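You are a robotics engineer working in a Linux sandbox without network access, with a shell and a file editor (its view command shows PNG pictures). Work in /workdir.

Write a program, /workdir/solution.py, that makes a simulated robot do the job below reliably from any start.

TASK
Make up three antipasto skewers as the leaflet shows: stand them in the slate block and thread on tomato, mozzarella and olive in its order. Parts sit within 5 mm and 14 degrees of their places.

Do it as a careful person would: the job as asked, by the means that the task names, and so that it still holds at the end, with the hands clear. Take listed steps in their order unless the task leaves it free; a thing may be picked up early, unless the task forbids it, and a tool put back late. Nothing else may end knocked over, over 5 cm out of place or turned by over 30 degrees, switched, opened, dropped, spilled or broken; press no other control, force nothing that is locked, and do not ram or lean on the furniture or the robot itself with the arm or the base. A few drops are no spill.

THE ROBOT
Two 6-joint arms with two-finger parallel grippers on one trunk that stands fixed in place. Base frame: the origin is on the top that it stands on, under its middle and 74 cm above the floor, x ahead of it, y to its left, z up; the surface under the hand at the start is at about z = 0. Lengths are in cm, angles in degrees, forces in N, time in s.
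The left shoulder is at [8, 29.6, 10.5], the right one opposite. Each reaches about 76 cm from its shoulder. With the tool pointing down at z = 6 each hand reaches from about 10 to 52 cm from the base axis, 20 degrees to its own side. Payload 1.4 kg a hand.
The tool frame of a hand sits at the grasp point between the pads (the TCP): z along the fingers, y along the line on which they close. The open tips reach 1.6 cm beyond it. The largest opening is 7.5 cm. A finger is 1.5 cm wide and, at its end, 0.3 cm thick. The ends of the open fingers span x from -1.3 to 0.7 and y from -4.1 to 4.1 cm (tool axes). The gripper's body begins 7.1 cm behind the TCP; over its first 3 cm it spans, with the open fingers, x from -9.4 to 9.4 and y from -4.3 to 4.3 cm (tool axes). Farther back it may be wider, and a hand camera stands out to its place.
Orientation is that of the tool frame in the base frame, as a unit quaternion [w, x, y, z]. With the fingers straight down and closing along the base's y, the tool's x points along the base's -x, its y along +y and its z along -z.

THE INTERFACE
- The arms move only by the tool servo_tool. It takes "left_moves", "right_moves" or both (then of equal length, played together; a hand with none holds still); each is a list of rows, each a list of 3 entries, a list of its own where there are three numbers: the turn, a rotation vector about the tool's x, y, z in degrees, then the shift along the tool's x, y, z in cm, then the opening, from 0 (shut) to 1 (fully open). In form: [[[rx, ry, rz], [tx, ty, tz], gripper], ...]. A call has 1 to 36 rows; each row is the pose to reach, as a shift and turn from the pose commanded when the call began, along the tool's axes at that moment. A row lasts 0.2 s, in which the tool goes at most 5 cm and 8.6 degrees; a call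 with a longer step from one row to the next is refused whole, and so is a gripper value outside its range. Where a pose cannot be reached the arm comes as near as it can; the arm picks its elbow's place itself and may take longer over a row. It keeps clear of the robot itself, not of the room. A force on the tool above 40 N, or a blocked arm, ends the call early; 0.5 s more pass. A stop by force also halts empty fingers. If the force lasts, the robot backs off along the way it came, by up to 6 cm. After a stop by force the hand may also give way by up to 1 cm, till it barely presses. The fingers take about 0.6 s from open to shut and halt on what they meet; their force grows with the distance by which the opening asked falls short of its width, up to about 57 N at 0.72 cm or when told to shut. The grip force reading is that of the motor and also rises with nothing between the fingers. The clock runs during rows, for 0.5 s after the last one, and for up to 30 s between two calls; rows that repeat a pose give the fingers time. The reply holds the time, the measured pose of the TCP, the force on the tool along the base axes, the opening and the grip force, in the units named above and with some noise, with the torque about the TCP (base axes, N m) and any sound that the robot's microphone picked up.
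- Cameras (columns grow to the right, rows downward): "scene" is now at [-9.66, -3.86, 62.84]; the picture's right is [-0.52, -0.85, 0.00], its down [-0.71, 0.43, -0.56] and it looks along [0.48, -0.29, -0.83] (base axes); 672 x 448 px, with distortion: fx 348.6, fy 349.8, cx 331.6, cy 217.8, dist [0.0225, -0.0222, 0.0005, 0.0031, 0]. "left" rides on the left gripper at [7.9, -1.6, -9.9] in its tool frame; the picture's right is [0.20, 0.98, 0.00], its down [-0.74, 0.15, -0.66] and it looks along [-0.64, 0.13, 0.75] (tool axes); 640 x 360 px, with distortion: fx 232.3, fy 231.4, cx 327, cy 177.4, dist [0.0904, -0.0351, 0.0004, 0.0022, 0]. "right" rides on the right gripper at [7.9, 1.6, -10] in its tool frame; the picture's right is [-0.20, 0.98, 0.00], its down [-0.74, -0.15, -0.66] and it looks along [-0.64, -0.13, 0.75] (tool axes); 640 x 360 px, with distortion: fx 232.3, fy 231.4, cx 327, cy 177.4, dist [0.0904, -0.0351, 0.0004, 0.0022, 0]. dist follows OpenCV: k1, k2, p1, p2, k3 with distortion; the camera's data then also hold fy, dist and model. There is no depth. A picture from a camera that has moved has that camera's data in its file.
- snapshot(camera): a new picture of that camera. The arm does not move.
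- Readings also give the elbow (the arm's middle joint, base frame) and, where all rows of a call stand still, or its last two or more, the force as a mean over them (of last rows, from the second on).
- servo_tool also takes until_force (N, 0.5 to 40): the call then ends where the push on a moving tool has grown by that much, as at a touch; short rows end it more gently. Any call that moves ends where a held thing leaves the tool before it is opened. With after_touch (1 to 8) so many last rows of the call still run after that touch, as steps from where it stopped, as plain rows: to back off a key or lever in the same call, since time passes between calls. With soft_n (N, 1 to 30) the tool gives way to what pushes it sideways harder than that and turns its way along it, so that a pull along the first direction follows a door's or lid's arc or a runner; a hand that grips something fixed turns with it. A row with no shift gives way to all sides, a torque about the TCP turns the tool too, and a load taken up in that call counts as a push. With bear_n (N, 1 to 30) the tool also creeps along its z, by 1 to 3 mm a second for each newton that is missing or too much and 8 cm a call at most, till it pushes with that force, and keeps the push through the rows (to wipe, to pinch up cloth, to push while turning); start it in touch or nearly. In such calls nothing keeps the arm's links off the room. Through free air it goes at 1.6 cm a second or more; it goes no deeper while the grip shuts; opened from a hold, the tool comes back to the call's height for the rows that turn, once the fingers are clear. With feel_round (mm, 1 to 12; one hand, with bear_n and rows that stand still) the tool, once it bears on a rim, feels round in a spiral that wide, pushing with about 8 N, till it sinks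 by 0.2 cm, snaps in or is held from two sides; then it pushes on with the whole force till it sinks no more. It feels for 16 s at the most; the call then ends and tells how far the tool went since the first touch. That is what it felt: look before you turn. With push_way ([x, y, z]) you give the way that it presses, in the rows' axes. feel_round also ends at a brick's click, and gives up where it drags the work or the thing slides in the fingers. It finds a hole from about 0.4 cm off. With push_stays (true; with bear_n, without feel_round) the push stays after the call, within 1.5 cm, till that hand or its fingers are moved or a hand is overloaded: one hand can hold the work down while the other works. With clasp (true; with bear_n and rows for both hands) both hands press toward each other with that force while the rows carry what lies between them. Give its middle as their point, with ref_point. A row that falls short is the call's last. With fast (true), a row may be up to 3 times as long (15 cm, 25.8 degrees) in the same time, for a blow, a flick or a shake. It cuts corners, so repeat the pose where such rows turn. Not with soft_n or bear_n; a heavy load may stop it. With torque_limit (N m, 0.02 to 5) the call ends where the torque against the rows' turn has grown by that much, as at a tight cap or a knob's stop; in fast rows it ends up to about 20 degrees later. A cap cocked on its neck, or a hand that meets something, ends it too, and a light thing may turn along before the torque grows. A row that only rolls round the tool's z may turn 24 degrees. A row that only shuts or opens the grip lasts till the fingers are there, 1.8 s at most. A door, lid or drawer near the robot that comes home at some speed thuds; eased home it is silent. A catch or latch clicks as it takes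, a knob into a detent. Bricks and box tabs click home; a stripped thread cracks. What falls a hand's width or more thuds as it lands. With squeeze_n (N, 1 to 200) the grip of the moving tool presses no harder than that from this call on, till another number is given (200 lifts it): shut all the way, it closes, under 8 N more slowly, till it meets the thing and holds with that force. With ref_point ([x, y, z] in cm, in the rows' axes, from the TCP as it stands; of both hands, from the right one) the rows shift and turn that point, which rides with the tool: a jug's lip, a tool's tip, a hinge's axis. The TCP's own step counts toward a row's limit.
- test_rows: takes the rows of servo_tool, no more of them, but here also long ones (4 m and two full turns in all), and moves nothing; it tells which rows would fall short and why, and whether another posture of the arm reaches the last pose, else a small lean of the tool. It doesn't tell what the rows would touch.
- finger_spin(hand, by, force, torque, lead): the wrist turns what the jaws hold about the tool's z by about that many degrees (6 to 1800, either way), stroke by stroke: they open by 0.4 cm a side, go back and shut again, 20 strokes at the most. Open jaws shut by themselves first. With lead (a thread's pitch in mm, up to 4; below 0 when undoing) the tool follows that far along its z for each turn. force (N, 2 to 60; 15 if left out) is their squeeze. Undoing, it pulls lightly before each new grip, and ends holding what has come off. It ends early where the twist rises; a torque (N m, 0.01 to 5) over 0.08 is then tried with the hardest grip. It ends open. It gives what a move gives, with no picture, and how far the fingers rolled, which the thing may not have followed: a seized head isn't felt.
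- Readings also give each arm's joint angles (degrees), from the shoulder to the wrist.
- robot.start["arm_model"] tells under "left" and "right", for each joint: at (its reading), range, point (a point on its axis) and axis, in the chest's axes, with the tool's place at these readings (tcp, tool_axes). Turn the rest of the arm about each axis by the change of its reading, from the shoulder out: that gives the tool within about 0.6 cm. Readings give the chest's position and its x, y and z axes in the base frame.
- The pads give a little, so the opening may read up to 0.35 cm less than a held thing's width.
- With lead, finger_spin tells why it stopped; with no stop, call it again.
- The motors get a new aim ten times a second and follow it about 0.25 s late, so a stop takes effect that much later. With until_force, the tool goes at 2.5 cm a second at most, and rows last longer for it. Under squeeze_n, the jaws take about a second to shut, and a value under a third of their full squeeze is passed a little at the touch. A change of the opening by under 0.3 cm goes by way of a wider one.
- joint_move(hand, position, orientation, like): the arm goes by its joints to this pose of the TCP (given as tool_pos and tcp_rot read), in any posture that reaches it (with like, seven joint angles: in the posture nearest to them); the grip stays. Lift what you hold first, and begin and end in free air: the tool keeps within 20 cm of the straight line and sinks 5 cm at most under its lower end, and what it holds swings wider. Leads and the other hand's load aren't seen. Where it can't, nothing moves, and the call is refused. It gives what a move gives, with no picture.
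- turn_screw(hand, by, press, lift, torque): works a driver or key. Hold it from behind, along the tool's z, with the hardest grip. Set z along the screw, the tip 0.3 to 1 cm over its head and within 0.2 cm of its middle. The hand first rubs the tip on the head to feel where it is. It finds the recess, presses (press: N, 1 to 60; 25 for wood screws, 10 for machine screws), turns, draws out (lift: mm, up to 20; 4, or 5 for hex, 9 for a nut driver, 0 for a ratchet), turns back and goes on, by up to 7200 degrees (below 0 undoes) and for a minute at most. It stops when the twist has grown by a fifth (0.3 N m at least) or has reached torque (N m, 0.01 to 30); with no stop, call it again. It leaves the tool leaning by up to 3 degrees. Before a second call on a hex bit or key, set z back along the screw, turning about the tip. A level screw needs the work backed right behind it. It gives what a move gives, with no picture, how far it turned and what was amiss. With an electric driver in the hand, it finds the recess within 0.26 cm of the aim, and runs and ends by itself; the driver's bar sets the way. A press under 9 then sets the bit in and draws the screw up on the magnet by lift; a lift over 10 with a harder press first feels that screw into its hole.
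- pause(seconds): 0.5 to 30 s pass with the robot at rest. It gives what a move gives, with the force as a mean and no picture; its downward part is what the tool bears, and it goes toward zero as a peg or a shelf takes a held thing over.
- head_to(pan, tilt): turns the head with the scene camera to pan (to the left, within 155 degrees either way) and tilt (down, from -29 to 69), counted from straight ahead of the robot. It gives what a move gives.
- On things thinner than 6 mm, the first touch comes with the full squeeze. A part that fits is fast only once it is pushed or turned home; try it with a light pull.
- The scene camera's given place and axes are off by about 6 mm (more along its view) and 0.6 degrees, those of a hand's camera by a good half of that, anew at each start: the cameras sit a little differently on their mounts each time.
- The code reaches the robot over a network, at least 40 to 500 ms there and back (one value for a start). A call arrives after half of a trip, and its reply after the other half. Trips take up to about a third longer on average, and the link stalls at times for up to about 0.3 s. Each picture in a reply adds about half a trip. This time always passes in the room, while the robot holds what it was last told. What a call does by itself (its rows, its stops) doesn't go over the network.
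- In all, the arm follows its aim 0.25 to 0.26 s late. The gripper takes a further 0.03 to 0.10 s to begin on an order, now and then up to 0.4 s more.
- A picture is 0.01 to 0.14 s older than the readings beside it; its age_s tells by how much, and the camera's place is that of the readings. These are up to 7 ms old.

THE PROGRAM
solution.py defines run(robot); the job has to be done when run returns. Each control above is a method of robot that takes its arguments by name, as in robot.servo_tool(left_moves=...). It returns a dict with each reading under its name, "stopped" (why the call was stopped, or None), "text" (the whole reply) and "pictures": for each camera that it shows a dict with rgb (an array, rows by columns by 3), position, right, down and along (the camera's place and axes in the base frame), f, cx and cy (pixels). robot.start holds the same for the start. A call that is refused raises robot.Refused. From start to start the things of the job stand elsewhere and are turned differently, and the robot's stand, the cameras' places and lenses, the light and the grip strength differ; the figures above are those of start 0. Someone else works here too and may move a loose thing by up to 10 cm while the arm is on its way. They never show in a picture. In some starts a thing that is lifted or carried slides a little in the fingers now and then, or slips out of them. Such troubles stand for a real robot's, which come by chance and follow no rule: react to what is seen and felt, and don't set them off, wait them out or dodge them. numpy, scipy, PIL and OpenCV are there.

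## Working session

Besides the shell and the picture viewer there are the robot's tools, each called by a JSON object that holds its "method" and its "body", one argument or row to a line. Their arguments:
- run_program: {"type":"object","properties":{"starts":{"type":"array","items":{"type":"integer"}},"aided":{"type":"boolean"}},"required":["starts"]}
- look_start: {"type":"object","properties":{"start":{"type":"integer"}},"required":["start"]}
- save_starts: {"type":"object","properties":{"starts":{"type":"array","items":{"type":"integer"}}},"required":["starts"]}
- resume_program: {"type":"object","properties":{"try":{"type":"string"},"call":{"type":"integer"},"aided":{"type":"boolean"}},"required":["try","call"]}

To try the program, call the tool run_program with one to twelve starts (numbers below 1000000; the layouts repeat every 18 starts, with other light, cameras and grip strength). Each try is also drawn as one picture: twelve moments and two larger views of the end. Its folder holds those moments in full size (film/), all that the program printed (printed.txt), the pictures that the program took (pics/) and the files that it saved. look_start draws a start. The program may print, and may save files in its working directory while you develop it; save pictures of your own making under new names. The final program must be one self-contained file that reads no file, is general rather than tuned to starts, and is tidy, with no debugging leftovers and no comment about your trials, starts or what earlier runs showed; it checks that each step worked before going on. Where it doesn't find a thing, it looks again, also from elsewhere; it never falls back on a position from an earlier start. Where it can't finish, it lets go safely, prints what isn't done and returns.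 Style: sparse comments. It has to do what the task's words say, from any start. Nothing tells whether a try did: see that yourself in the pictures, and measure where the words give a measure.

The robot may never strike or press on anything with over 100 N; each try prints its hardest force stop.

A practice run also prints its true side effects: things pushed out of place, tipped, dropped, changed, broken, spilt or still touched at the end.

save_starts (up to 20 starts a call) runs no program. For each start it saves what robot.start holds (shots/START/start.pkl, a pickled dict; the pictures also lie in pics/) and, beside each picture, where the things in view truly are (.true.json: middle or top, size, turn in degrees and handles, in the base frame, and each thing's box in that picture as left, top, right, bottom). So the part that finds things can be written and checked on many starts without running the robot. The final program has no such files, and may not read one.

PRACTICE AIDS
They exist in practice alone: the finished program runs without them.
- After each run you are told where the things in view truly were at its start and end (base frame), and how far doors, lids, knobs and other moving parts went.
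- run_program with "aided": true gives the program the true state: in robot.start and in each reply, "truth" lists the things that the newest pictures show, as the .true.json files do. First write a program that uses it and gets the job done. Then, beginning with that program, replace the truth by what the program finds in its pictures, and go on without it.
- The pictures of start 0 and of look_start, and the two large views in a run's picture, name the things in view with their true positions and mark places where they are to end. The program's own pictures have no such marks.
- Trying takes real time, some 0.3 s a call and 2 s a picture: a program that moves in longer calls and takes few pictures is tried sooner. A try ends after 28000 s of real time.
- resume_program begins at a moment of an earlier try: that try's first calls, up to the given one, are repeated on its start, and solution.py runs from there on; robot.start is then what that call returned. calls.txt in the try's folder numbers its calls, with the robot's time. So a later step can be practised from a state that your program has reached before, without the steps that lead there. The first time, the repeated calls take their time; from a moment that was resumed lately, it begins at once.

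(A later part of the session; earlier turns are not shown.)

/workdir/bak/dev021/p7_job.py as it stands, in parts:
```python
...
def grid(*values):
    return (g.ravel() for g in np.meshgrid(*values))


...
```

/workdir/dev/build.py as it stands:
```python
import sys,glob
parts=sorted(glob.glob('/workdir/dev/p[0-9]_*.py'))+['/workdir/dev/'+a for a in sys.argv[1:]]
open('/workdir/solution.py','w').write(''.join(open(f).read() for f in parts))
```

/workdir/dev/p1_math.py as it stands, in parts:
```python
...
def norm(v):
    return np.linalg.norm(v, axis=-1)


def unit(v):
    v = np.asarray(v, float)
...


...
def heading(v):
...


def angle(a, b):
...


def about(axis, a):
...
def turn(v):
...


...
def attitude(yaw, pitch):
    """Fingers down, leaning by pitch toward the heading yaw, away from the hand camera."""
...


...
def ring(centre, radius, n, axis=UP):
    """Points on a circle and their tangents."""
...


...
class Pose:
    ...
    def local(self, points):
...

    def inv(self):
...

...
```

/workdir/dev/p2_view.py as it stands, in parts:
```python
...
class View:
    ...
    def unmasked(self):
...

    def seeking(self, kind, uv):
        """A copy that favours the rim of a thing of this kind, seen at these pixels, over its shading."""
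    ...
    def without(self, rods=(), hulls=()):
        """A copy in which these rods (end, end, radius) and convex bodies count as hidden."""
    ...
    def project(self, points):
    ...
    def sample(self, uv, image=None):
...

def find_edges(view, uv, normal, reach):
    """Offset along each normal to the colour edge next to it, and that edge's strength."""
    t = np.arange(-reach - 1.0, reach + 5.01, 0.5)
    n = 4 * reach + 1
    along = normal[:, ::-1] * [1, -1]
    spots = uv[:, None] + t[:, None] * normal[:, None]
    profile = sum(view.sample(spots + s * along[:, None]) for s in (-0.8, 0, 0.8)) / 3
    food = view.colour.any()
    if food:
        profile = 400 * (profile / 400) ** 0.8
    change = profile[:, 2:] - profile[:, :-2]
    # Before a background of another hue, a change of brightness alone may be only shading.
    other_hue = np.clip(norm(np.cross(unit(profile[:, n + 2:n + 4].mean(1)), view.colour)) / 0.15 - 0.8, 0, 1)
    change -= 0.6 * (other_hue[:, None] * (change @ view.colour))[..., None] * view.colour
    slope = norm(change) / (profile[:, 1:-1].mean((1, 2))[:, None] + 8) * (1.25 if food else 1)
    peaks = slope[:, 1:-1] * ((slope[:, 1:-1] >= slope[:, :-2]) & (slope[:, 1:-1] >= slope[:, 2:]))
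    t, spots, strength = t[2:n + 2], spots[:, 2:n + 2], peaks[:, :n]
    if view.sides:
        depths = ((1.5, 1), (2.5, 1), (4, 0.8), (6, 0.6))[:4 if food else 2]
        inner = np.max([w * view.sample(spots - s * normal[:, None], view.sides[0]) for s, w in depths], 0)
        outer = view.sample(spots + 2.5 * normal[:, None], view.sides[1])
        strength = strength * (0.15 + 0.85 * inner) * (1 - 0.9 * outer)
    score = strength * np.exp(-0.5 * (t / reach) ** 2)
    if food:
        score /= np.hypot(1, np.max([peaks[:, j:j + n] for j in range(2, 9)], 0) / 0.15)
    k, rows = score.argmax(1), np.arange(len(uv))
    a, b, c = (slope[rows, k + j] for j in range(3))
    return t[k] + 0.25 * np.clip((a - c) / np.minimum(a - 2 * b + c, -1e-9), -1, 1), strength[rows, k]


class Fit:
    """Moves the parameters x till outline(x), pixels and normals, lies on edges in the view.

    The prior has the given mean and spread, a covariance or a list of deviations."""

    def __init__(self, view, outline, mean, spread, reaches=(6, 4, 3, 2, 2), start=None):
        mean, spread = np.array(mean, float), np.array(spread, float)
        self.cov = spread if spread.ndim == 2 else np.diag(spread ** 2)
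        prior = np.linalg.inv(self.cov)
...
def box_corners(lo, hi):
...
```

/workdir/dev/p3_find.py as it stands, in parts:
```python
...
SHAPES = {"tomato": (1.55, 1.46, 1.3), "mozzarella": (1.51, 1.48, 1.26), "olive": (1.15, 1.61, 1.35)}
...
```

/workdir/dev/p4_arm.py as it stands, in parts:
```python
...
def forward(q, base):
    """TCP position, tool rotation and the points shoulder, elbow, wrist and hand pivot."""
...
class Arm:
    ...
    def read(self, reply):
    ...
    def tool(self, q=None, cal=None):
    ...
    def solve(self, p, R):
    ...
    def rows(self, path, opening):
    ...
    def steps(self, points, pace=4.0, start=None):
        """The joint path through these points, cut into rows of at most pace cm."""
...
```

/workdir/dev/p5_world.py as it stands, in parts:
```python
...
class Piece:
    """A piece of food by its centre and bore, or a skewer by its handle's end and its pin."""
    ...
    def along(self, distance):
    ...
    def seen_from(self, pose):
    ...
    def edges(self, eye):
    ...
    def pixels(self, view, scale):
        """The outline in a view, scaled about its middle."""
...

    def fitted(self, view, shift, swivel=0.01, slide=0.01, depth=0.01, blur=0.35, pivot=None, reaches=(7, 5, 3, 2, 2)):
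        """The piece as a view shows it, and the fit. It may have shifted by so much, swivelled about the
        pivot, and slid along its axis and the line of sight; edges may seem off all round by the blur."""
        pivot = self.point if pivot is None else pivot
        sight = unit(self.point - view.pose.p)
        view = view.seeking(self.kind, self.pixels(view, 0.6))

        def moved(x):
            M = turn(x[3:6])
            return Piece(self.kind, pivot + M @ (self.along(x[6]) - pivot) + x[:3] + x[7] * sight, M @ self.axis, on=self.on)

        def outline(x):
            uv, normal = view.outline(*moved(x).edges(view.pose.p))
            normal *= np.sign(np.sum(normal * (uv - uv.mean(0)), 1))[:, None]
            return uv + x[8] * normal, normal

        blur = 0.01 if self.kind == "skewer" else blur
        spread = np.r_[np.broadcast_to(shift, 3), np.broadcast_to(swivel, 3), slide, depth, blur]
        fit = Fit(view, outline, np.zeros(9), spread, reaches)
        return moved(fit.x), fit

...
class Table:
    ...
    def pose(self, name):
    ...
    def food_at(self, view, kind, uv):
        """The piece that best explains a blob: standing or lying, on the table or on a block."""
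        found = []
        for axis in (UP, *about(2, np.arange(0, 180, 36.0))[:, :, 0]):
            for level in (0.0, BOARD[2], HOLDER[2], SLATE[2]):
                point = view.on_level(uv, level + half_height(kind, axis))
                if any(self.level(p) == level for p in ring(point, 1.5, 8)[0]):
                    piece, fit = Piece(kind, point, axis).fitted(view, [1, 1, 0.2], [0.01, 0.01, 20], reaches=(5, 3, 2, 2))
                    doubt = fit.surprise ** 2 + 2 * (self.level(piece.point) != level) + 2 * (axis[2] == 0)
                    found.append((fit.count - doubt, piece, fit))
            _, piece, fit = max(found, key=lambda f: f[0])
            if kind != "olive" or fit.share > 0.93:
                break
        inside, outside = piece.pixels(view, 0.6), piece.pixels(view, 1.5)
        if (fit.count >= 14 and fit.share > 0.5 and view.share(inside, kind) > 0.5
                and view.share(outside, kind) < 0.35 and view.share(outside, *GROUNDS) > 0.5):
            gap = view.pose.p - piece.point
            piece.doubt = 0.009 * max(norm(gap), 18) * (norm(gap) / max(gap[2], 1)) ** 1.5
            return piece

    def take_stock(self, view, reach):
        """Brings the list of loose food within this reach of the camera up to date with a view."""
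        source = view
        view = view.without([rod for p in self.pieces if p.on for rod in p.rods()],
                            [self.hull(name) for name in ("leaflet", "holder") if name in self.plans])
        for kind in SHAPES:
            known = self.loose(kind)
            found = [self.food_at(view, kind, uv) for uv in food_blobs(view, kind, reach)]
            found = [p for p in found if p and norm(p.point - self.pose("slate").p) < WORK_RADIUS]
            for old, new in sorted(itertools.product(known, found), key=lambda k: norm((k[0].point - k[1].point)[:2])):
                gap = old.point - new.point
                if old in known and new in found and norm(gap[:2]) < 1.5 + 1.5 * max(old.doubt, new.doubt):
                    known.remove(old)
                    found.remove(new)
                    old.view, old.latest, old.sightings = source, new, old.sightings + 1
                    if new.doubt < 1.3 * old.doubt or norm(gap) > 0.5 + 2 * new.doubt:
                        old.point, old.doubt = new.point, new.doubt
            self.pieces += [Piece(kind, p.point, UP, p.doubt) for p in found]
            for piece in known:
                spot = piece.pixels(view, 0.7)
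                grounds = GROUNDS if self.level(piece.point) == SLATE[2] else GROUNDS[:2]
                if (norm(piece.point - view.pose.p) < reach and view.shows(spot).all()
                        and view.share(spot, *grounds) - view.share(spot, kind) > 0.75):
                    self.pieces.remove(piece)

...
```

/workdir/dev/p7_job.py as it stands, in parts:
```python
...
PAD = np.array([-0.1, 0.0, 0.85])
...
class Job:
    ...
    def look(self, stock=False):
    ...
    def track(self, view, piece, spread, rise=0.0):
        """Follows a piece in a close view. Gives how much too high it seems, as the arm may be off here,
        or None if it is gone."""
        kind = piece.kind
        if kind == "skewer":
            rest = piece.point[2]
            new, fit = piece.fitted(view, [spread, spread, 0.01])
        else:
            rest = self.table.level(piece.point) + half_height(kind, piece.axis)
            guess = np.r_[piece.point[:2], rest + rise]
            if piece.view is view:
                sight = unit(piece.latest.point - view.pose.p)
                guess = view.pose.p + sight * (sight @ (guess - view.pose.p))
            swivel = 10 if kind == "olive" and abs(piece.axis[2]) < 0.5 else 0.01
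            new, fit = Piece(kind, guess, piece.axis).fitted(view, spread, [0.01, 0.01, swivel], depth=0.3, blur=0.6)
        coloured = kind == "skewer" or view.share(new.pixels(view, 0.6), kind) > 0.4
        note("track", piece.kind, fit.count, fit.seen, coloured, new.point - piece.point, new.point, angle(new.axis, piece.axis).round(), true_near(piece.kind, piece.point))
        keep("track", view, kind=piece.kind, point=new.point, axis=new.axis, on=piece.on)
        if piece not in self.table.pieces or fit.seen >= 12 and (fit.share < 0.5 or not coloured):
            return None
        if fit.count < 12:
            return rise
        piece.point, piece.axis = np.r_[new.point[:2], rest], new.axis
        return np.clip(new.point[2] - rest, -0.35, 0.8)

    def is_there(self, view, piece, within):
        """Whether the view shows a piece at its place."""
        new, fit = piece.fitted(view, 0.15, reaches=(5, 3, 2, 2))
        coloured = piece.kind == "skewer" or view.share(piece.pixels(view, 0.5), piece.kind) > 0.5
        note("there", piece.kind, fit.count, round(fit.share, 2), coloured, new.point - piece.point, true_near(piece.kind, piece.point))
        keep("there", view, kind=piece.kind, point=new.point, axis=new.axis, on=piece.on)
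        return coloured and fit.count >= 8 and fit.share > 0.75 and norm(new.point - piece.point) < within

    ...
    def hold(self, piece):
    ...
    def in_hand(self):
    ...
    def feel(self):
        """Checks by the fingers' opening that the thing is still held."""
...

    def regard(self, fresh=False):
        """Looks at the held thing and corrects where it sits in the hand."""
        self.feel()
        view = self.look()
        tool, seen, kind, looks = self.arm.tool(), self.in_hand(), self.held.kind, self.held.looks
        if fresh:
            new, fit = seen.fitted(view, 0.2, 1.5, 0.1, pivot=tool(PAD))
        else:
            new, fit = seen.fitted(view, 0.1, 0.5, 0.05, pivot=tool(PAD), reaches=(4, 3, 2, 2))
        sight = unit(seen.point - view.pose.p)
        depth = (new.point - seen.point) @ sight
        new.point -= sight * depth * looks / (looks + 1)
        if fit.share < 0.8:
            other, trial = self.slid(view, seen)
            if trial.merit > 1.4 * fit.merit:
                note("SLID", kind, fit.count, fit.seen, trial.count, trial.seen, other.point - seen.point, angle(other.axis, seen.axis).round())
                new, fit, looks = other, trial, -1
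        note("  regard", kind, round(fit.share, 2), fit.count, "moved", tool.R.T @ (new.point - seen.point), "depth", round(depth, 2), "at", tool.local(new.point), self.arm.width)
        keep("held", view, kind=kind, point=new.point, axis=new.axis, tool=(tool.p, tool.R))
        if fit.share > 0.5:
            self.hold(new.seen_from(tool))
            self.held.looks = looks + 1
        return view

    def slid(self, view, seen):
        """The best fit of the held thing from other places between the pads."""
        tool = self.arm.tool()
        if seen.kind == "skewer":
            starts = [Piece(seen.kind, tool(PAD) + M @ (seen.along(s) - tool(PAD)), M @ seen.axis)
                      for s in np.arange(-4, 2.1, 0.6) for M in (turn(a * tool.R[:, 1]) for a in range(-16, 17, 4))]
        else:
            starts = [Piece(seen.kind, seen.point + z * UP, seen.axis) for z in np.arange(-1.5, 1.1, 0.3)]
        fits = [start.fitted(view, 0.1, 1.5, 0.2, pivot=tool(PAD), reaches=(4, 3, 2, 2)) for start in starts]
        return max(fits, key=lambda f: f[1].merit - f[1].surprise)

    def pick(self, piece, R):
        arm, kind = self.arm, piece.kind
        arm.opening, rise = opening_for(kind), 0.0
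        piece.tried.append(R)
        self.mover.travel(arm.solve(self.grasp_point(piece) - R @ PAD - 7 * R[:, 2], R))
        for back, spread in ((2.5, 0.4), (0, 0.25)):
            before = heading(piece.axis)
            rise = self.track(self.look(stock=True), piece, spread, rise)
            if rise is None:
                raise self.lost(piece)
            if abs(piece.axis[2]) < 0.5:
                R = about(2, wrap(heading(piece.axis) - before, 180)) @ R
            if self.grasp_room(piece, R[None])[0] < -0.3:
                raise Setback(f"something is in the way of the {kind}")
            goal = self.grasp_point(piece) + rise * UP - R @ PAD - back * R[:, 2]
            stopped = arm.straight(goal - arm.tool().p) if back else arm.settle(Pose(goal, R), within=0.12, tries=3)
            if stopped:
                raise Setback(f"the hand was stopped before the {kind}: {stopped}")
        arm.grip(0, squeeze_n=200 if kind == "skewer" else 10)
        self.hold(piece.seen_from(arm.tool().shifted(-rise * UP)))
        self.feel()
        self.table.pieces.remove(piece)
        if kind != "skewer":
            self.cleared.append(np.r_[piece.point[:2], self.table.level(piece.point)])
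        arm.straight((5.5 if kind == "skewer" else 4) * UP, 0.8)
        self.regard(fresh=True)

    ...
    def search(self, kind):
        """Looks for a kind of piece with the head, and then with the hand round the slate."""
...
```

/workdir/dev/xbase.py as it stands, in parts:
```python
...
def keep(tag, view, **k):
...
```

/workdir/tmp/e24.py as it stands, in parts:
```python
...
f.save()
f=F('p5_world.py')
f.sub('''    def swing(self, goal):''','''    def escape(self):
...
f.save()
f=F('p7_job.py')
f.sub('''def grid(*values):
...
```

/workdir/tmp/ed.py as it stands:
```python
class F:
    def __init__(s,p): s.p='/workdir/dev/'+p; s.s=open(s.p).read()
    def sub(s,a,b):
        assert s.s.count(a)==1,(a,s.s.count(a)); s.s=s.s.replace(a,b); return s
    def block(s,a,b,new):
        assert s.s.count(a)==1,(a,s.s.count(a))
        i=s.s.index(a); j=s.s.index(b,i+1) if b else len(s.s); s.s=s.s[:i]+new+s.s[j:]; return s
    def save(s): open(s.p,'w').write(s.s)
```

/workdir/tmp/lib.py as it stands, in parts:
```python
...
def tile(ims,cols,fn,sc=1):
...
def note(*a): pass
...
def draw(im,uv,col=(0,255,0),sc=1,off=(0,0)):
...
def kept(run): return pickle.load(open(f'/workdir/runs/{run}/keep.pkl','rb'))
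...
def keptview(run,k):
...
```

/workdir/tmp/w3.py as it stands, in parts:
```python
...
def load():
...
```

View /workdir/tmp/a.png

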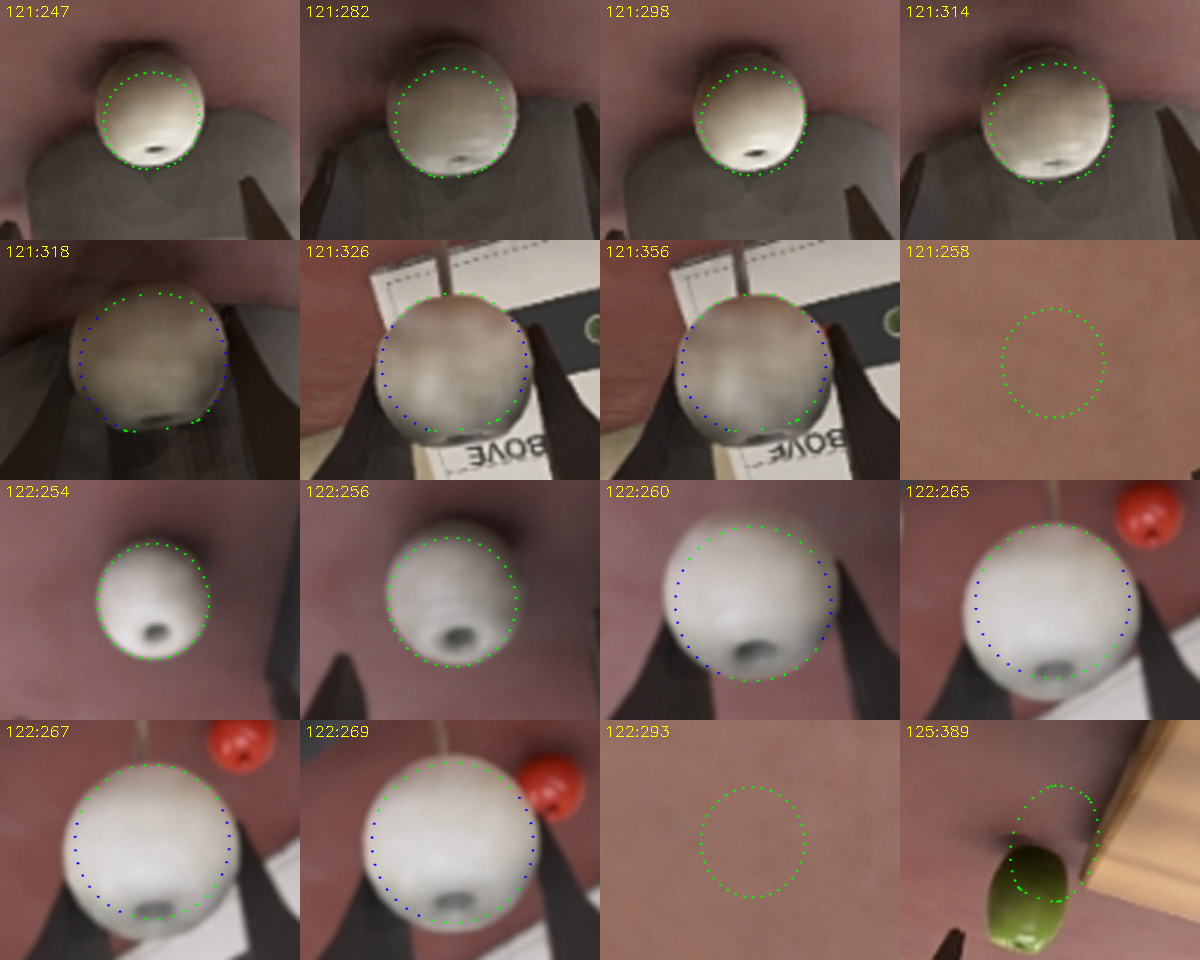

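```bash
cd /workdir && cat > tmp/b1.py <<'EOF'
# cache loose/held views with truth
from lib import *
runs=[os.path.basename(d) for n in sys.argv[1:] for d in sorted(glob.glob('runs/%s_start*'%n))]
D=[]
for run in runs:
    for k in kept(run):
        if k['kind']=='skewer' or k['tag'] not in('track','held','examine'): continue
        T=k['truth']; T=T['things'] if isinstance(T,dict) else T
        L=[t for t in T if k['kind'] in t['name'] and 'tub' not in t['name'] and 'jar' not in t['name']]
        if not L: continue
        t=min(L,key=lambda t:norm(np.array(t['centre'])-k['point']))
        if norm(np.array(t['centre'])-k['point'])>3.2 or 15<t['tilt']<165: continue
        sl=[x for x in T if 'slate' in x['name']]
        D.append(dict(run=run,k={a:b for a,b in k.items() if a!='truth'},true=np.array(t['centre']),slate=sl[0]['centre'] if sl else None))
pickle.dump(D,open('tmp/bench.pkl','wb'))
import collections; print(collections.Counter((d['k']['tag'],d['k']['kind']) for d in D))
EOF
PYTHONPATH=$PYTHONPATH:tmp python3 tmp/b1.py 023 024; cat > tmp/b2.py <<'EOF'
from lib import *
D=pickle.load(open('tmp/bench.pkl','rb'))
def small(v,c):
    return v
_c={}
def views(tags,kind,step=1):
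    for d in [d for d in D if d['k']['tag'] in tags and d['k']['kind']==kind][::step]:
        yield d,keptview(d['run'],d['k'])
def loose(kind,variants,step=1):
    rng=np.random.default_rng(0); E={n:[] for n in variants}
    for d,v in views(('track',),kind,step):
        sight=unit(d['true']-v.pose.p)
        p0=v.pose.p+unit(d['k']['point']-v.pose.p)*norm(d['true']-v.pose.p)+rng.normal(0,.12,3)+sight*rng.normal(0,.5)
        for n,f in variants.items():
            new,fit=f(Piece(kind,p0),v); E[n].append(((new.point-d['true'])@sight,fit.share,d['run'],d['k']['n'],new.point))
    for n,e in E.items():
        a=np.array([x[:2] for x in e]); w=np.argsort(-abs(a[:,0]))[:4]
        print(kind,n,len(a),'depth err med %.2f sd %.2f p90 %.2f share %.2f p10 %.2f'%(np.median(a[:,0]),a[:,0].std(),np.percentile(abs(a[:,0]),90),a[:,1].mean(),np.percentile(a[:,1],10)),['%s:%d %.1f'%(e[i][2][1:3]+'/'+e[i][2][9:],e[i][3],a[i,0]) for i in w])
    return E
if __name__=='__main__':
    for kind in SHAPES: loose(kind,{'size':lambda p,v:p.fitted(v,.4,depth=1.5)})
EOF
PYTHONPATH=$PYTHONPATH:tmp python3 tmp/b2.py; grep -n unmasked dev/p*.py
```

```text
Counter({('held', 'mozzarella'): 149, ('held', 'tomato'): 131, ('held', 'olive'): 127, ('examine', 'olive'): 95, ('track', 'mozzarella'): 85, ('track', 'tomato'): 79, ('track', 'olive'): 79, ('examine', 'mozzarella'): 55, ('examine', 'tomato'): 44})
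tomato size 79 depth err med 0.20 sd 0.22 p90 0.52 share 0.91 p10 0.83 ['24/131:133 0.7', '24/116:295 0.7', '24/131:135 0.6', '24/124:185 0.6']
mozzarella size 85 depth err med 0.21 sd 0.43 p90 0.57 share 0.92 p10 0.83 ['24/121:298 2.9', '24/122:256 2.3', '24/122:254 0.9', '24/124:265 0.6']
olive size 79 depth err med -0.38 sd 0.40 p90 0.69 share 0.90 p10 0.81 ['24/125:389 -2.7', '23/112:398 -0.9', '23/112:319 -0.8', '24/117:158 -0.7']
dev/p2_view.py:47:    def unmasked(self):
```

```bash
cd /workdir && cat > tmp/b3.py <<'EOF'
from b2 import *
import lib, inspect
src=open('dev/p2_view.py').read(); src=src[src.index('def find_edges'):src.index('class Fit')]
def variant(**k):
    s=src
    if k.get('prom'):
        s=s.replace("    t, spots, strength = t[2:n + 2]","    if food:\n        peaks = np.maximum(peaks - %f * ndimage.grey_opening(slope, (1, %d))[:, 1:-1], 0)\n    t, spots, strength = t[2:n + 2]"%k['prom'])
    if k.get('deep'): s=s.replace("depths = ((1.5, 1), (2.5, 1), (4, 0.8), (6, 0.6))[:4 if food else 2]","depths = ((1.5, 1), (2.5, 1), (4, 0.9), (6, 0.8), (9, 0.7))[:5 if food else 2]")
    G=dict(vars(lib)); exec(s,G); fe=G['find_edges']
    def f(p,v):
        lib.find_edges=fe
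        if k.get('multi'):
            sight=unit(p.point-v.pose.p); out=[Piece(p.kind,p.point+d*sight).fitted(v,.4,depth=1.5) for d in (0,-1.2,1.2)]
            return max(out,key=lambda o:o[1].merit)
        return p.fitted(v,.4,depth=1.5)
    return f
if __name__=='__main__':
  for kind in ('mozzarella','olive'):
    loose(kind,{'base':variant(),'prom1/15':variant(prom=(1,15)),'prom.7/13':variant(prom=(.7,13)),'deep':variant(deep=1),'both':variant(prom=(1,15),deep=1),'multi':variant(multi=1),'all':variant(multi=1,prom=(1,15),deep=1)})
EOF
PYTHONPATH=$PYTHONPATH:tmp python3 tmp/b3.py
```

```text
mozzarella base 85 depth err med 0.21 sd 0.43 p90 0.57 share 0.92 p10 0.83 ['24/121:298 2.9', '24/122:256 2.3', '24/122:254 0.9', '24/124:265 0.6']
mozzarella prom1/15 85 depth err med 0.22 sd 0.30 p90 0.56 share 0.90 p10 0.81 ['24/122:256 2.1', '24/122:254 1.0', '24/124:265 0.6', '24/124:289 0.6']
mozzarella prom.7/13 85 depth err med 0.21 sd 0.31 p90 0.55 share 0.92 p10 0.83 ['24/122:256 2.2', '24/122:254 0.9', '24/124:265 0.6', '24/119:179 0.6']
mozzarella deep 85 depth err med 0.21 sd 0.43 p90 0.57 share 0.92 p10 0.83 ['24/121:298 2.9', '24/122:256 2.3', '24/122:254 0.9', '24/124:265 0.6']
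mozzarella both 85 depth err med 0.22 sd 0.30 p90 0.56 share 0.91 p10 0.81 ['24/122:256 2.1', '24/122:254 1.0', '24/124:265 0.6', '24/124:289 0.6']
mozzarella multi 85 depth err med 0.20 sd 0.43 p90 0.56 share 0.92 p10 0.83 ['24/121:298 2.9', '24/122:256 2.3', '24/122:254 0.9', '24/122:228 0.7']
mozzarella all 85 depth err med 0.21 sd 0.32 p90 0.59 share 0.91 p10 0.81 ['24/122:256 2.2', '24/122:254 1.0', '24/124:265 0.6', '24/124:289 0.6']
olive base 79 depth err med -0.38 sd 0.40 p90 0.69 share 0.90 p10 0.81 ['24/125:389 -2.7', '23/112:398 -0.9', '23/112:319 -0.8', '24/117:158 -0.7']
olive prom1/15 79 depth err med -0.34 sd 0.53 p90 0.68 share 0.86 p10 0.72 ['24/125:389 -4.2', '23/112:398 -0.9', '23/112:319 -0.8', '24/117:158 -0.7']
olive prom.7/13 79 depth err med -0.34 sd 0.47 p90 0.67 share 0.90 p10 0.81 ['24/125:389 -3.5', '23/112:398 -0.9', '23/112:319 -0.8', '24/117:158 -0.7']
olive deep 79 depth err med -0.38 sd 0.48 p90 0.67 share 0.90 p10 0.78 ['24/125:389 -3.8', '23/112:398 -0.9', '23/112:319 -0.8', '24/117:158 -0.7']
olive both 79 depth err med -0.35 sd 0.55 p90 0.68 share 0.87 p10 0.74 ['24/125:389 -4.3', '23/112:398 -0.9', '23/112:319 -0.8', '24/121:144 -0.7']
olive multi 79 depth err med -0.39 sd 0.40 p90 0.70 share 0.91 p10 0.83 ['24/125:389 -2.7', '23/112:398 -0.9', '24/117:156 -0.8', '23/112:319 -0.8']
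olive all 79 depth err med -0.35 sd 0.55 p90 0.70 share 0.88 p10 0.78 ['24/125:389 -4.3', '23/112:398 -0.9', '23/112:319 -0.8', '24/117:158 -0.8']
```

```bash
cd /workdir && cat > tmp/b4.py <<'EOF'
from b3 import *
ims=[]
for d,v in views(('track',),'mozzarella'):
    if (d['run'][9:],d['k']['n']) in (('122',256),('122',254),('121',247)):
        p0=v.pose.p+unit(d['k']['point']-v.pose.p)*norm(d['true']-v.pose.p)
        p=Piece('mozzarella',p0); W=84;sc=4
        new,fit=variant(prom=(.8,13))(p,v)
        uv=v.project(p.edges(v.pose.p)[0]); o=(uv.mean(0)-W/2).astype(int)
        big=lambda a:cv2.resize(a[o[1]:o[1]+W,o[0]:o[0]+W],None,fx=sc,fy=sc,interpolation=cv2.INTER_CUBIC)
        im=big(bgr(v,False)); draw(im,uv,(0,0,255),sc,o); draw(im,v.project(new.edges(v.pose.p)[0]),(0,255,0),sc,o)
        vs=v.seeking('mozzarella',p.pixels(v,.6)); u,nn=v.outline(*p.edges(v.pose.p)); nn*=np.sign(np.sum(nn*(u-u.mean(0)),1))[:,None]
        off,st=lib.find_edges(vs,u,nn,7); im2=big(bgr(v,False)); draw(im2,(u+off[:,None]*nn)[st>.04],(0,255,255),sc,o); draw(im2,(u+off[:,None]*nn)[st<=.04],(255,0,0),sc,o)
        m=np.dstack([v.is_['mozzarella'],v.may_be['mozzarella'],v.may_be['mozzarella']]).astype(np.uint8)*255
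        ims+=[im,im2,big(m)]
tile(ims,3,'tmp/a.png')
EOF
PYTHONPATH=$PYTHONPATH:tmp python3 tmp/b4.py
```

```text
(no output)
```

View /workdir/tmp/a.png

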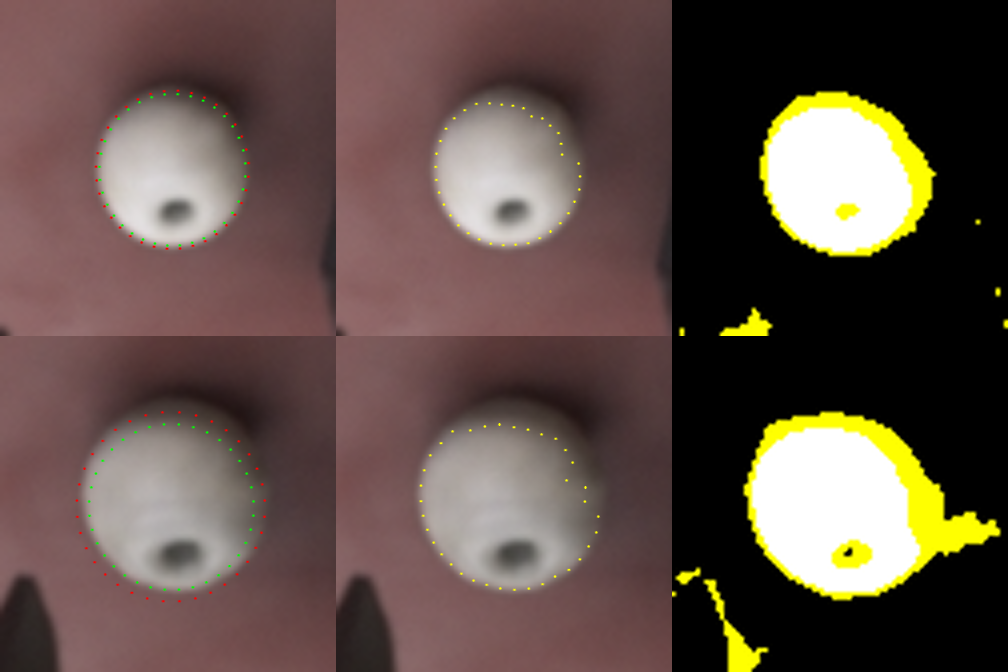

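```bash
cd /workdir && cat > tmp/b5.py <<'EOF'
from b2 import *
import lib
src=open('dev/p2_view.py').read(); src=src[src.index('def find_edges'):src.index('class Fit')]
E0=lib.food_edges
W={'tomato':2.85,'mozzarella':2.8,'olive':2.05}
def variant(held=False,**k):
    s=src
    if k.get('prom'):
        s=s.replace("    t, spots, strength = t[2:n + 2]","    if food:\n        peaks = np.maximum(peaks - %f * ndimage.grey_opening(slope, (1, %d))[:, 1:-1], 0)\n    t, spots, strength = t[2:n + 2]"%k['prom'])
    if k.get('outer'): s=s.replace("(1 - 0.9 * outer)","(1 - 0.9 * outer) * (1 - %f * food * view.sample(spots + %f * normal[:, None], view.sides[0]))"%k['outer'])
    G=dict(vars(lib)); exec(s,G); fe=G['find_edges']
    def edges(kind,c,a,e):
        P,T=E0(kind,c,a,e)
        if k.get('under'):
            i=np.argsort(ring(np.zeros(3),1.,36,unit(c-e))[0][:,2].round(6),kind='stable')[k['under']:]; return P[np.sort(i)],T[np.sort(i)]
        return P,T
    def f(p,v,tool=None):
        lib.find_edges=fe; lib.food_edges=edges
        if k.get('unmask'):
            w=W[p.kind]/2
            v=v.unmasked().without(hulls=[tool(box_corners([-.2,s*w,-.2],[.8,s*(w+.5),1.6])) for s in (-1,1)] if k['unmask']==1 else [])
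        return p.fitted(v,.25,depth=k.get('depth',.5)) if held else p.fitted(v,.4,depth=1.5)
    return f
def held(kind,variants,step=1):
    rng=np.random.default_rng(0); E={n:[] for n in variants}
    for d,v in views(('held',),kind,step):
        sight=unit(d['true']-v.pose.p); tool=Pose(*d['k']['tool'])
        p0=v.pose.p+unit(d['k']['point']-v.pose.p)*norm(d['true']-v.pose.p)+rng.normal(0,.1,3)+sight*rng.normal(0,.3)
        for n,f in variants.items():
            new,fit=f(Piece(kind,p0,d['k']['axis']),v,tool); E[n].append(((new.point-d['true'])@sight,fit.share,fit.count,d['run'],d['k']['n'],tool.local(new.point),tool.local(d['true'])))
    for n,e in E.items():
        a=np.array([x[:3] for x in e]); w=np.argsort(-abs(a[:,0]-np.median(a[:,0])))[:4]
        # repeatability within one holding
        G={};last=None;g=0
        for x in e:
            if last is None or x[3]!=last[3] or x[4]-last[4]>9: g+=1
            G.setdefault(g,[]).append(x[5]); last=x
        rep=np.concatenate([np.array(v)-np.mean(v,0) for v in G.values() if len(v)>2])
        print(kind,n,len(a),'err med %.2f sd %.2f share %.2f p10 %.2f cnt %.0f'%(np.median(a[:,0]),a[:,0].std(),a[:,1].mean(),np.percentile(a[:,1],10),a[:,2].mean()),'rep',rep.std(0).round(3)*10,['%s:%d %.1f'%(e[i][3][9:],e[i][4],a[i,0]) for i in w])
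if __name__=='__main__':
    loose('mozzarella',{'base':variant(),'under10':variant(under=10),'under14':variant(under=14),'outer.7/3':variant(outer=(.7,3)),'outer+prom':variant(outer=(.7,3),prom=(.8,13)),'under+prom':variant(under=12,prom=(.8,13)),'all':variant(under=12,prom=(.8,13),outer=(.6,3))})
    for kind in SHAPES: held(kind,{'base':variant(1),'tips':variant(1,unmask=1),'none':variant(1,unmask=2),'none+prom':variant(1,unmask=2,prom=(.8,13)),'tips+prom':variant(1,unmask=1,prom=(.8,13)),'none+prom+outer':variant(1,unmask=2,prom=(.8,13),outer=(.6,3))})
EOF
PYTHONPATH=$PYTHONPATH:tmp python3 tmp/b5.py
```

```text
mozzarella base 85 depth err med 0.21 sd 0.43 p90 0.57 share 0.92 p10 0.83 ['24/121:298 2.9', '24/122:256 2.3', '24/122:254 0.9', '24/124:265 0.6']
mozzarella under10 85 depth err med 0.28 sd 0.19 p90 0.52 share 0.99 p10 0.96 ['24/122:254 1.0', '24/124:265 0.6', '24/119:179 0.6', '24/119:206 0.6']
mozzarella under14 85 depth err med 0.32 sd 0.19 p90 0.55 share 1.00 p10 1.00 ['24/122:254 1.1', '24/124:265 0.7', '24/119:179 0.6', '24/119:206 0.6']
mozzarella outer.7/3 85 depth err med 0.21 sd 0.32 p90 0.57 share 0.92 p10 0.83 ['24/122:256 2.3', '24/122:254 1.0', '24/124:265 0.6', '24/122:228 0.6']
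mozzarella outer+prom 85 depth err med 0.21 sd 0.31 p90 0.53 share 0.90 p10 0.81 ['24/122:256 2.1', '24/122:254 1.0', '24/124:265 0.6', '24/119:179 0.6']
mozzarella under+prom 85 depth err med 0.29 sd 0.19 p90 0.54 share 0.99 p10 1.00 ['24/122:254 1.0', '24/124:265 0.7', '24/119:179 0.6', '24/119:206 0.6']
mozzarella all 85 depth err med 0.29 sd 0.19 p90 0.53 share 0.98 p10 0.96 ['24/122:254 1.0', '24/124:265 0.7', '24/119:179 0.6', '24/119:206 0.6']
tomato base 131 err med 0.10 sd 0.21 share 0.94 p10 0.82 cnt 16 rep [0.59 0.19 0.96] ['121:177 -0.6', '121:185 -0.5', '112:130 -0.5', '109:141 -0.4']
tomato tips 131 err med 0.09 sd 0.20 share 0.93 p10 0.84 cnt 18 rep [0.62 0.23 1.05] ['121:177 -0.6', '112:203 -0.5', '112:130 -0.5', '121:185 -0.5']
tomato none 131 err med 0.14 sd 0.17 share 0.83 p10 0.75 cnt 30 rep [0.44 0.15 0.7 ] ['121:177 -0.5', '112:130 -0.5', '116:310 0.5', '119:115 0.5']
tomato none+prom 131 err med 0.14 sd 0.16 share 0.84 p10 0.75 cnt 30 rep [0.39 0.12 0.55] ['112:130 -0.5', '116:310 0.5', '131:344 -0.2', '119:115 0.5']
tomato tips+prom 131 err med 0.10 sd 0.21 share 0.93 p10 0.81 cnt 18 rep [0.63 0.24 1.05] ['121:177 -0.6', '112:203 -0.6', '112:130 -0.5', '121:185 -0.5']
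tomato none+prom+outer 131 err med 0.15 sd 0.16 share 0.84 p10 0.75 cnt 30 rep [0.39 0.12 0.55] ['112:130 -0.5', '116:310 0.5', '131:344 -0.2', '119:115 0.5']
mozzarella base 149 err med -0.03 sd 0.43 share 0.92 p10 0.75 cnt 15 rep [1.42 0.38 2.66] ['119:222 2.4', '125:283 -1.7', '112:226 1.5', '121:336 1.5']
mozzarella tips 149 err med -0.02 sd 0.43 share 0.91 p10 0.75 cnt 18 rep [1.36 0.34 2.58] ['119:222 2.3', '121:351 1.7', '125:283 -1.7', '121:331 1.6']
mozzarella none 149 err med 0.04 sd 0.24 share 0.80 p10 0.69 cnt 29 rep [0.86 0.28 1.58] ['119:222 2.2', '112:287 0.9', '112:259 0.6', '125:197 -0.5']
mozzarella none+prom 149 err med 0.05 sd 0.20 share 0.79 p10 0.67 cnt 29 rep [0.33 0.12 0.55] ['125:283 -1.5', '112:259 0.7', '125:197 -0.5', '112:221 -0.5']
mozzarella tips+prom 149 err med -0.03 sd 0.35 share 0.89 p10 0.74 cnt 18 rep [1.12 0.29 1.94] ['121:331 1.7', '125:283 -1.7', '121:318 1.6', '121:336 1.5']
mozzarella none+prom+outer 149 err med 0.05 sd 0.25 share 0.72 p10 0.50 cnt 26 rep [0.46 0.17 0.8 ] ['125:283 -1.9', '121:387 -0.7', '122:326 -0.7', '109:221 -0.6']
olive base 127 err med -0.06 sd 0.25 share 0.95 p10 0.81 cnt 16 rep [0.95 0.3  1.22] ['125:427 0.7', '123:363 -0.6', '112:415 -0.6', '112:406 -0.6']
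olive tips 127 err med -0.10 sd 0.24 share 0.93 p10 0.81 cnt 20 rep [0.97 0.27 1.23] ['123:363 -0.7', '112:406 -0.6', '109:353 -0.6', '119:144 -0.6']
olive none 127 err med -0.08 sd 0.24 share 0.76 p10 0.61 cnt 27 rep [1.05 0.21 1.39] ['123:363 -0.9', '112:406 -0.6', '119:144 -0.6', '119:337 -0.6']
olive none+prom 127 err med -0.03 sd 0.23 share 0.76 p10 0.66 cnt 27 rep [0.91 0.16 1.25] ['112:406 -0.6', '123:363 -0.6', '119:144 -0.6', '119:337 -0.6']
olive tips+prom 127 err med -0.05 sd 0.23 share 0.93 p10 0.81 cnt 20 rep [0.95 0.27 1.19] ['123:363 -0.7', '112:406 -0.6', '109:353 -0.6', '119:337 -0.6']
olive none+prom+outer 127 err med -0.03 sd 0.24 share 0.75 p10 0.67 cnt 27 rep [0.97 0.17 1.32] ['123:363 -0.9', '112:406 -0.6', '119:144 -0.6', '119:337 -0.6']
```

```bash
cd /workdir && cat > tmp/b6.py <<'EOF'
from b5 import *
for kind in ('tomato','olive'): loose(kind,{'prom':variant(prom=(.8,13)),'under':variant(under=11),'under+prom':variant(under=11,prom=(.8,13))})
for kind in SHAPES:
    A,B=variant(1),variant(1,unmask=2,prom=(.8,13)); d_=[]
    for d,v in views(('held',),kind,2):
        tool=Pose(*d['k']['tool']); p=Piece(kind,d['k']['point'],d['k']['axis'])
        a,b=A(p,v,tool),B(p,v,tool); s=1 if (tool.inv()@v.pose).p[1]>0 else -1
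        F=about(2,heading(p.point-v.pose.p))
        if a[1].share>.85: d_.append(np.r_[((b[0].point-a[0].point)@F)*[1,s,1],b[1].share])
    print(kind,np.median(d_,0),np.std(d_,0),np.min(d_,0)[3])
EOF
PYTHONPATH=$PYTHONPATH:tmp python3 tmp/b6.py; cat > tmp/b7.py <<'EOF'
import glob,re,numpy as np
E={}
for f in glob.glob('runs/02[34]_start*/out.txt'):
    kind=None;last=None
    for l in open(f):
        m=re.search(r'regard (\w+)',l)
        if m: kind=m.group(1)
        m=re.search(r"'err', array\(\[(.*?)\]",l)
        if m: last=np.array([float(x) for x in m.group(1).split(',')])
        if ' onto ' in l and last is not None: E.setdefault(kind,[]).append(last*[1,-1 if int(f.split('start')[1].split('/')[0])%18 in(5,6,17) else 1,1]); last=None
for k,v in E.items(): print(k,len(v),np.median(v,0).round(2),np.std(v,0).round(2),np.abs(v).max(0))
EOF
python3 tmp/b7.py
```

```text
tomato prom 79 depth err med 0.21 sd 0.22 p90 0.52 share 0.90 p10 0.83 ['24/131:133 0.8', '24/116:295 0.7', '24/131:135 0.6', '24/124:185 0.6']
tomato under 79 depth err med 0.30 sd 0.20 p90 0.55 share 0.95 p10 0.84 ['24/131:135 0.8', '23/112:345 0.8', '24/131:133 0.7', '24/116:295 0.7']
tomato under+prom 79 depth err med 0.30 sd 0.21 p90 0.60 share 0.94 p10 0.80 ['23/112:345 0.8', '24/131:135 0.8', '24/131:133 0.7', '24/116:295 0.7']
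olive prom 79 depth err med -0.34 sd 0.50 p90 0.67 share 0.89 p10 0.78 ['24/125:389 -3.9', '23/112:398 -0.9', '23/112:319 -0.8', '24/117:158 -0.7']
olive under 79 depth err med 0.29 sd 0.31 p90 0.59 share 0.95 p10 0.88 ['24/125:389 -1.3', '24/123:153 0.8', '24/109:151 0.8', '24/122:156 0.8']
olive under+prom 79 depth err med 0.30 sd 0.26 p90 0.58 share 0.95 p10 0.87 ['24/122:156 0.8', '24/123:153 0.8', '24/109:151 0.8', '24/122:414 0.7']
tomato [ 0.03 -0.   -0.02  0.86] [0.08 0.01 0.07 0.06] 0.6666666666666666
mozzarella [ 0.06  0.01 -0.05  0.81] [0.17 0.01 0.08 0.08] 0.6111111111111112
olive [-0.01 -0.    0.01  0.78] [0.09 0.02 0.05 0.07] 0.5555555555555556
tomato 36 [ 0.1   0.02 -0.05] [0.11 0.08 0.09] [0.42 0.16 0.3 ]
olive 35 [-0.15  0.05  0.12] [0.1  0.1  0.06] [0.3  0.22 0.23]
mozzarella 37 [ 0.06  0.01 -0.01] [0.21 0.08 0.17] [1.3  0.13 1.04]
```

```bash
cd /workdir && cat > tmp/e25.py <<'EOF'
from ed import F
f=F('p2_view.py')
f.sub('''    t, spots, strength = t[2:n + 2]''','''    if food:
        peaks = np.maximum(peaks - 0.8 * ndimage.grey_opening(slope, (1, 13))[:, 1:-1], 0)
    t, spots, strength = t[2:n + 2]''')
f.save()
f=F('p5_world.py')
f.block("    def fitted(","        def moved(x):",'''    def fitted(self, view, shift, swivel=0.01, slide=0.01, depth=0.01, blur=0.35, pivot=None,
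               reaches=(7, 5, 3, 2, 2), shaded=False):
        """The piece as a view shows it, and the fit. It may have shifted by so much, swivelled about the
        pivot, and slid along its axis and the line of sight; edges may seem off all round by the blur.
        A shaded piece's underside is left out."""
        pivot = self.point if pivot is None else pivot
        sight = unit(self.point - view.pose.p)
        view = view.seeking(self.kind, self.pixels(view, 0.6))
        used = unit(self.edges(view.pose.p)[0] - self.point)[:, 2] > (-0.3 if shaded else -2)

''')
f.sub("            return uv + x[8] * normal, normal\n","            return (uv + x[8] * normal)[used], normal[used]\n")
f.sub("[1, 1, 0.2], [0.01, 0.01, 20], reaches=(5, 3, 2, 2))","""[1, 1, 0.2], [0.01, 0.01, 20],
                                                                 reaches=(5, 3, 2, 2), shaded=kind == "mozzarella")""")
f.sub("if (fit.count >= 14 and fit.share > 0.5 and","if (fit.count >= 13 and fit.share > 0.5 and")
f.sub('''                    if new.doubt < 1.3 * old.doubt or norm(gap) > 0.5 + 2 * new.doubt:
''','''                    aside = norm(np.cross(gap, unit(new.point - view.pose.p)))
                    if new.doubt < 1.3 * old.doubt or aside > 0.8 + new.doubt:
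''')
f.save()
f=F('p7_job.py')
f.sub('''            swivel = 10 if kind == "olive" and abs(piece.axis[2]) < 0.5 else 0.01
            new, fit = Piece(kind, guess, piece.axis).fitted(view, spread, [0.01, 0.01, swivel], depth=0.3, blur=0.6)
''','''            lying = kind == "olive" and abs(piece.axis[2]) < 0.5
            new, fit = Piece(kind, guess, piece.axis).fitted(view, spread, [0.01, 0.01, 10 if lying else 0.01],
                                                             depth=0.3, blur=0.6, shaded=not lying)
''')
f.sub("new, fit = piece.fitted(view, 0.15, reaches=(5, 3, 2, 2))","new, fit = piece.fitted(view, 0.15, reaches=(5, 3, 2, 2), shaded=True)")
f.block("    def regard(","    def pick(",'''    def regard(self, fresh=False):
        """Looks at the held thing and corrects where it sits in the hand."""
        self.feel()
        view = self.look()
        tool, seen, kind, looks = self.arm.tool(), self.in_hand(), self.held.kind, self.held.looks
        # Food stands out before the fingers, which hide only a part of its outline.
        whole, shown = (view, 1.0) if kind == "skewer" else (view.unmasked(), 0.8)
        if fresh:
            new, fit = seen.fitted(whole, 0.2, 1.5, 0.1, depth=0.2, pivot=tool(PAD))
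        else:
            new, fit = seen.fitted(whole, 0.1, 0.5, 0.05, pivot=tool(PAD), reaches=(4, 3, 2, 2))
        sight = unit(seen.point - view.pose.p)
        depth = (new.point - seen.point) @ sight
        new.point -= sight * depth * looks / (looks + 1)
        if fit.share < 0.8 * shown:
            other, trial = self.slid(whole, seen)
            if trial.merit > 1.4 * fit.merit:
                note("SLID", kind, fit.count, fit.seen, trial.count, trial.seen, other.point - seen.point, angle(other.axis, seen.axis).round())
                new, fit, looks = other, trial, -1
        note("  regard", kind, round(fit.share, 2), fit.count, "moved", tool.R.T @ (new.point - seen.point), "depth", round(depth, 2), "at", tool.local(new.point), self.arm.width)
        keep("held", view, kind=kind, point=new.point, axis=new.axis, tool=(tool.p, tool.R))
        if fit.share > 0.55 * shown:
            self.hold(new.seen_from(tool))
            self.held.looks = looks + 1
        return view

    def slid(self, view, seen):
        """The best fit of the held thing from other places between the pads."""
        tool = self.arm.tool()
        if seen.kind == "skewer":
            starts = [Piece(seen.kind, tool(PAD) + M @ (seen.along(s) - tool(PAD)), M @ seen.axis)
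                      for s in np.arange(-4, 2.1, 0.6) for M in (turn(a * tool.R[:, 1]) for a in range(-16, 17, 4))]
        else:
            starts = [Piece(seen.kind, tool(PAD + [x, 0, z]), seen.axis)
                      for x, z in zip(*grid(np.linspace(-1.4, 1.4, 8), np.linspace(-1.2, 1.2, 7)))]
        fits = [start.fitted(view, 0.15, 1.5, 0.2, pivot=tool(PAD), reaches=(5, 3, 2, 2)) for start in starts]
        return max(fits, key=lambda f: f[1].merit - f[1].surprise)

''')
f.save()
EOF
PYTHONPATH=$PYTHONPATH:tmp python3 tmp/e25.py
cat > dev/x6.py <<'EOF'

def run(robot):
    a=Arm(robot,"right")
    def go(tag,p,R,n=None):
        path=a.steps([a.solve(np.array(p,float),R)]) if n is None else None
        r=robot.servo_tool(right_moves=a.rows(path,7.5)); a.read(r); a.aim=Pose(*forward(path[-1],a.base)[:2])
        print(tag,[k for k in r if k not in robot.start and k!='truth'],r["stopped"],[l for l in r["text"].split("\n") if not l.startswith(("left_","right_","chest","head","t:"))][:4],(a.tool().p-a.aim.p).round(2))
    go("free",[32,-30,16],attitude(0,10))
    go("near",[22,-30,10],attitude(0,10))
    go("nearer",[17,-30,4],attitude(0,15))
    go("again",[17,-30,8],attitude(0,15))
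    go("free",[32,-30,16],attitude(0,10))
EOF
python3 dev/build.py x6.py; PYTHONPATH=$PYTHONPATH:tmp python3 tmp/v6.py 024/122:287,024/122:290,024/121:252,024/121:255 1 2
```

```text
(no output)
```

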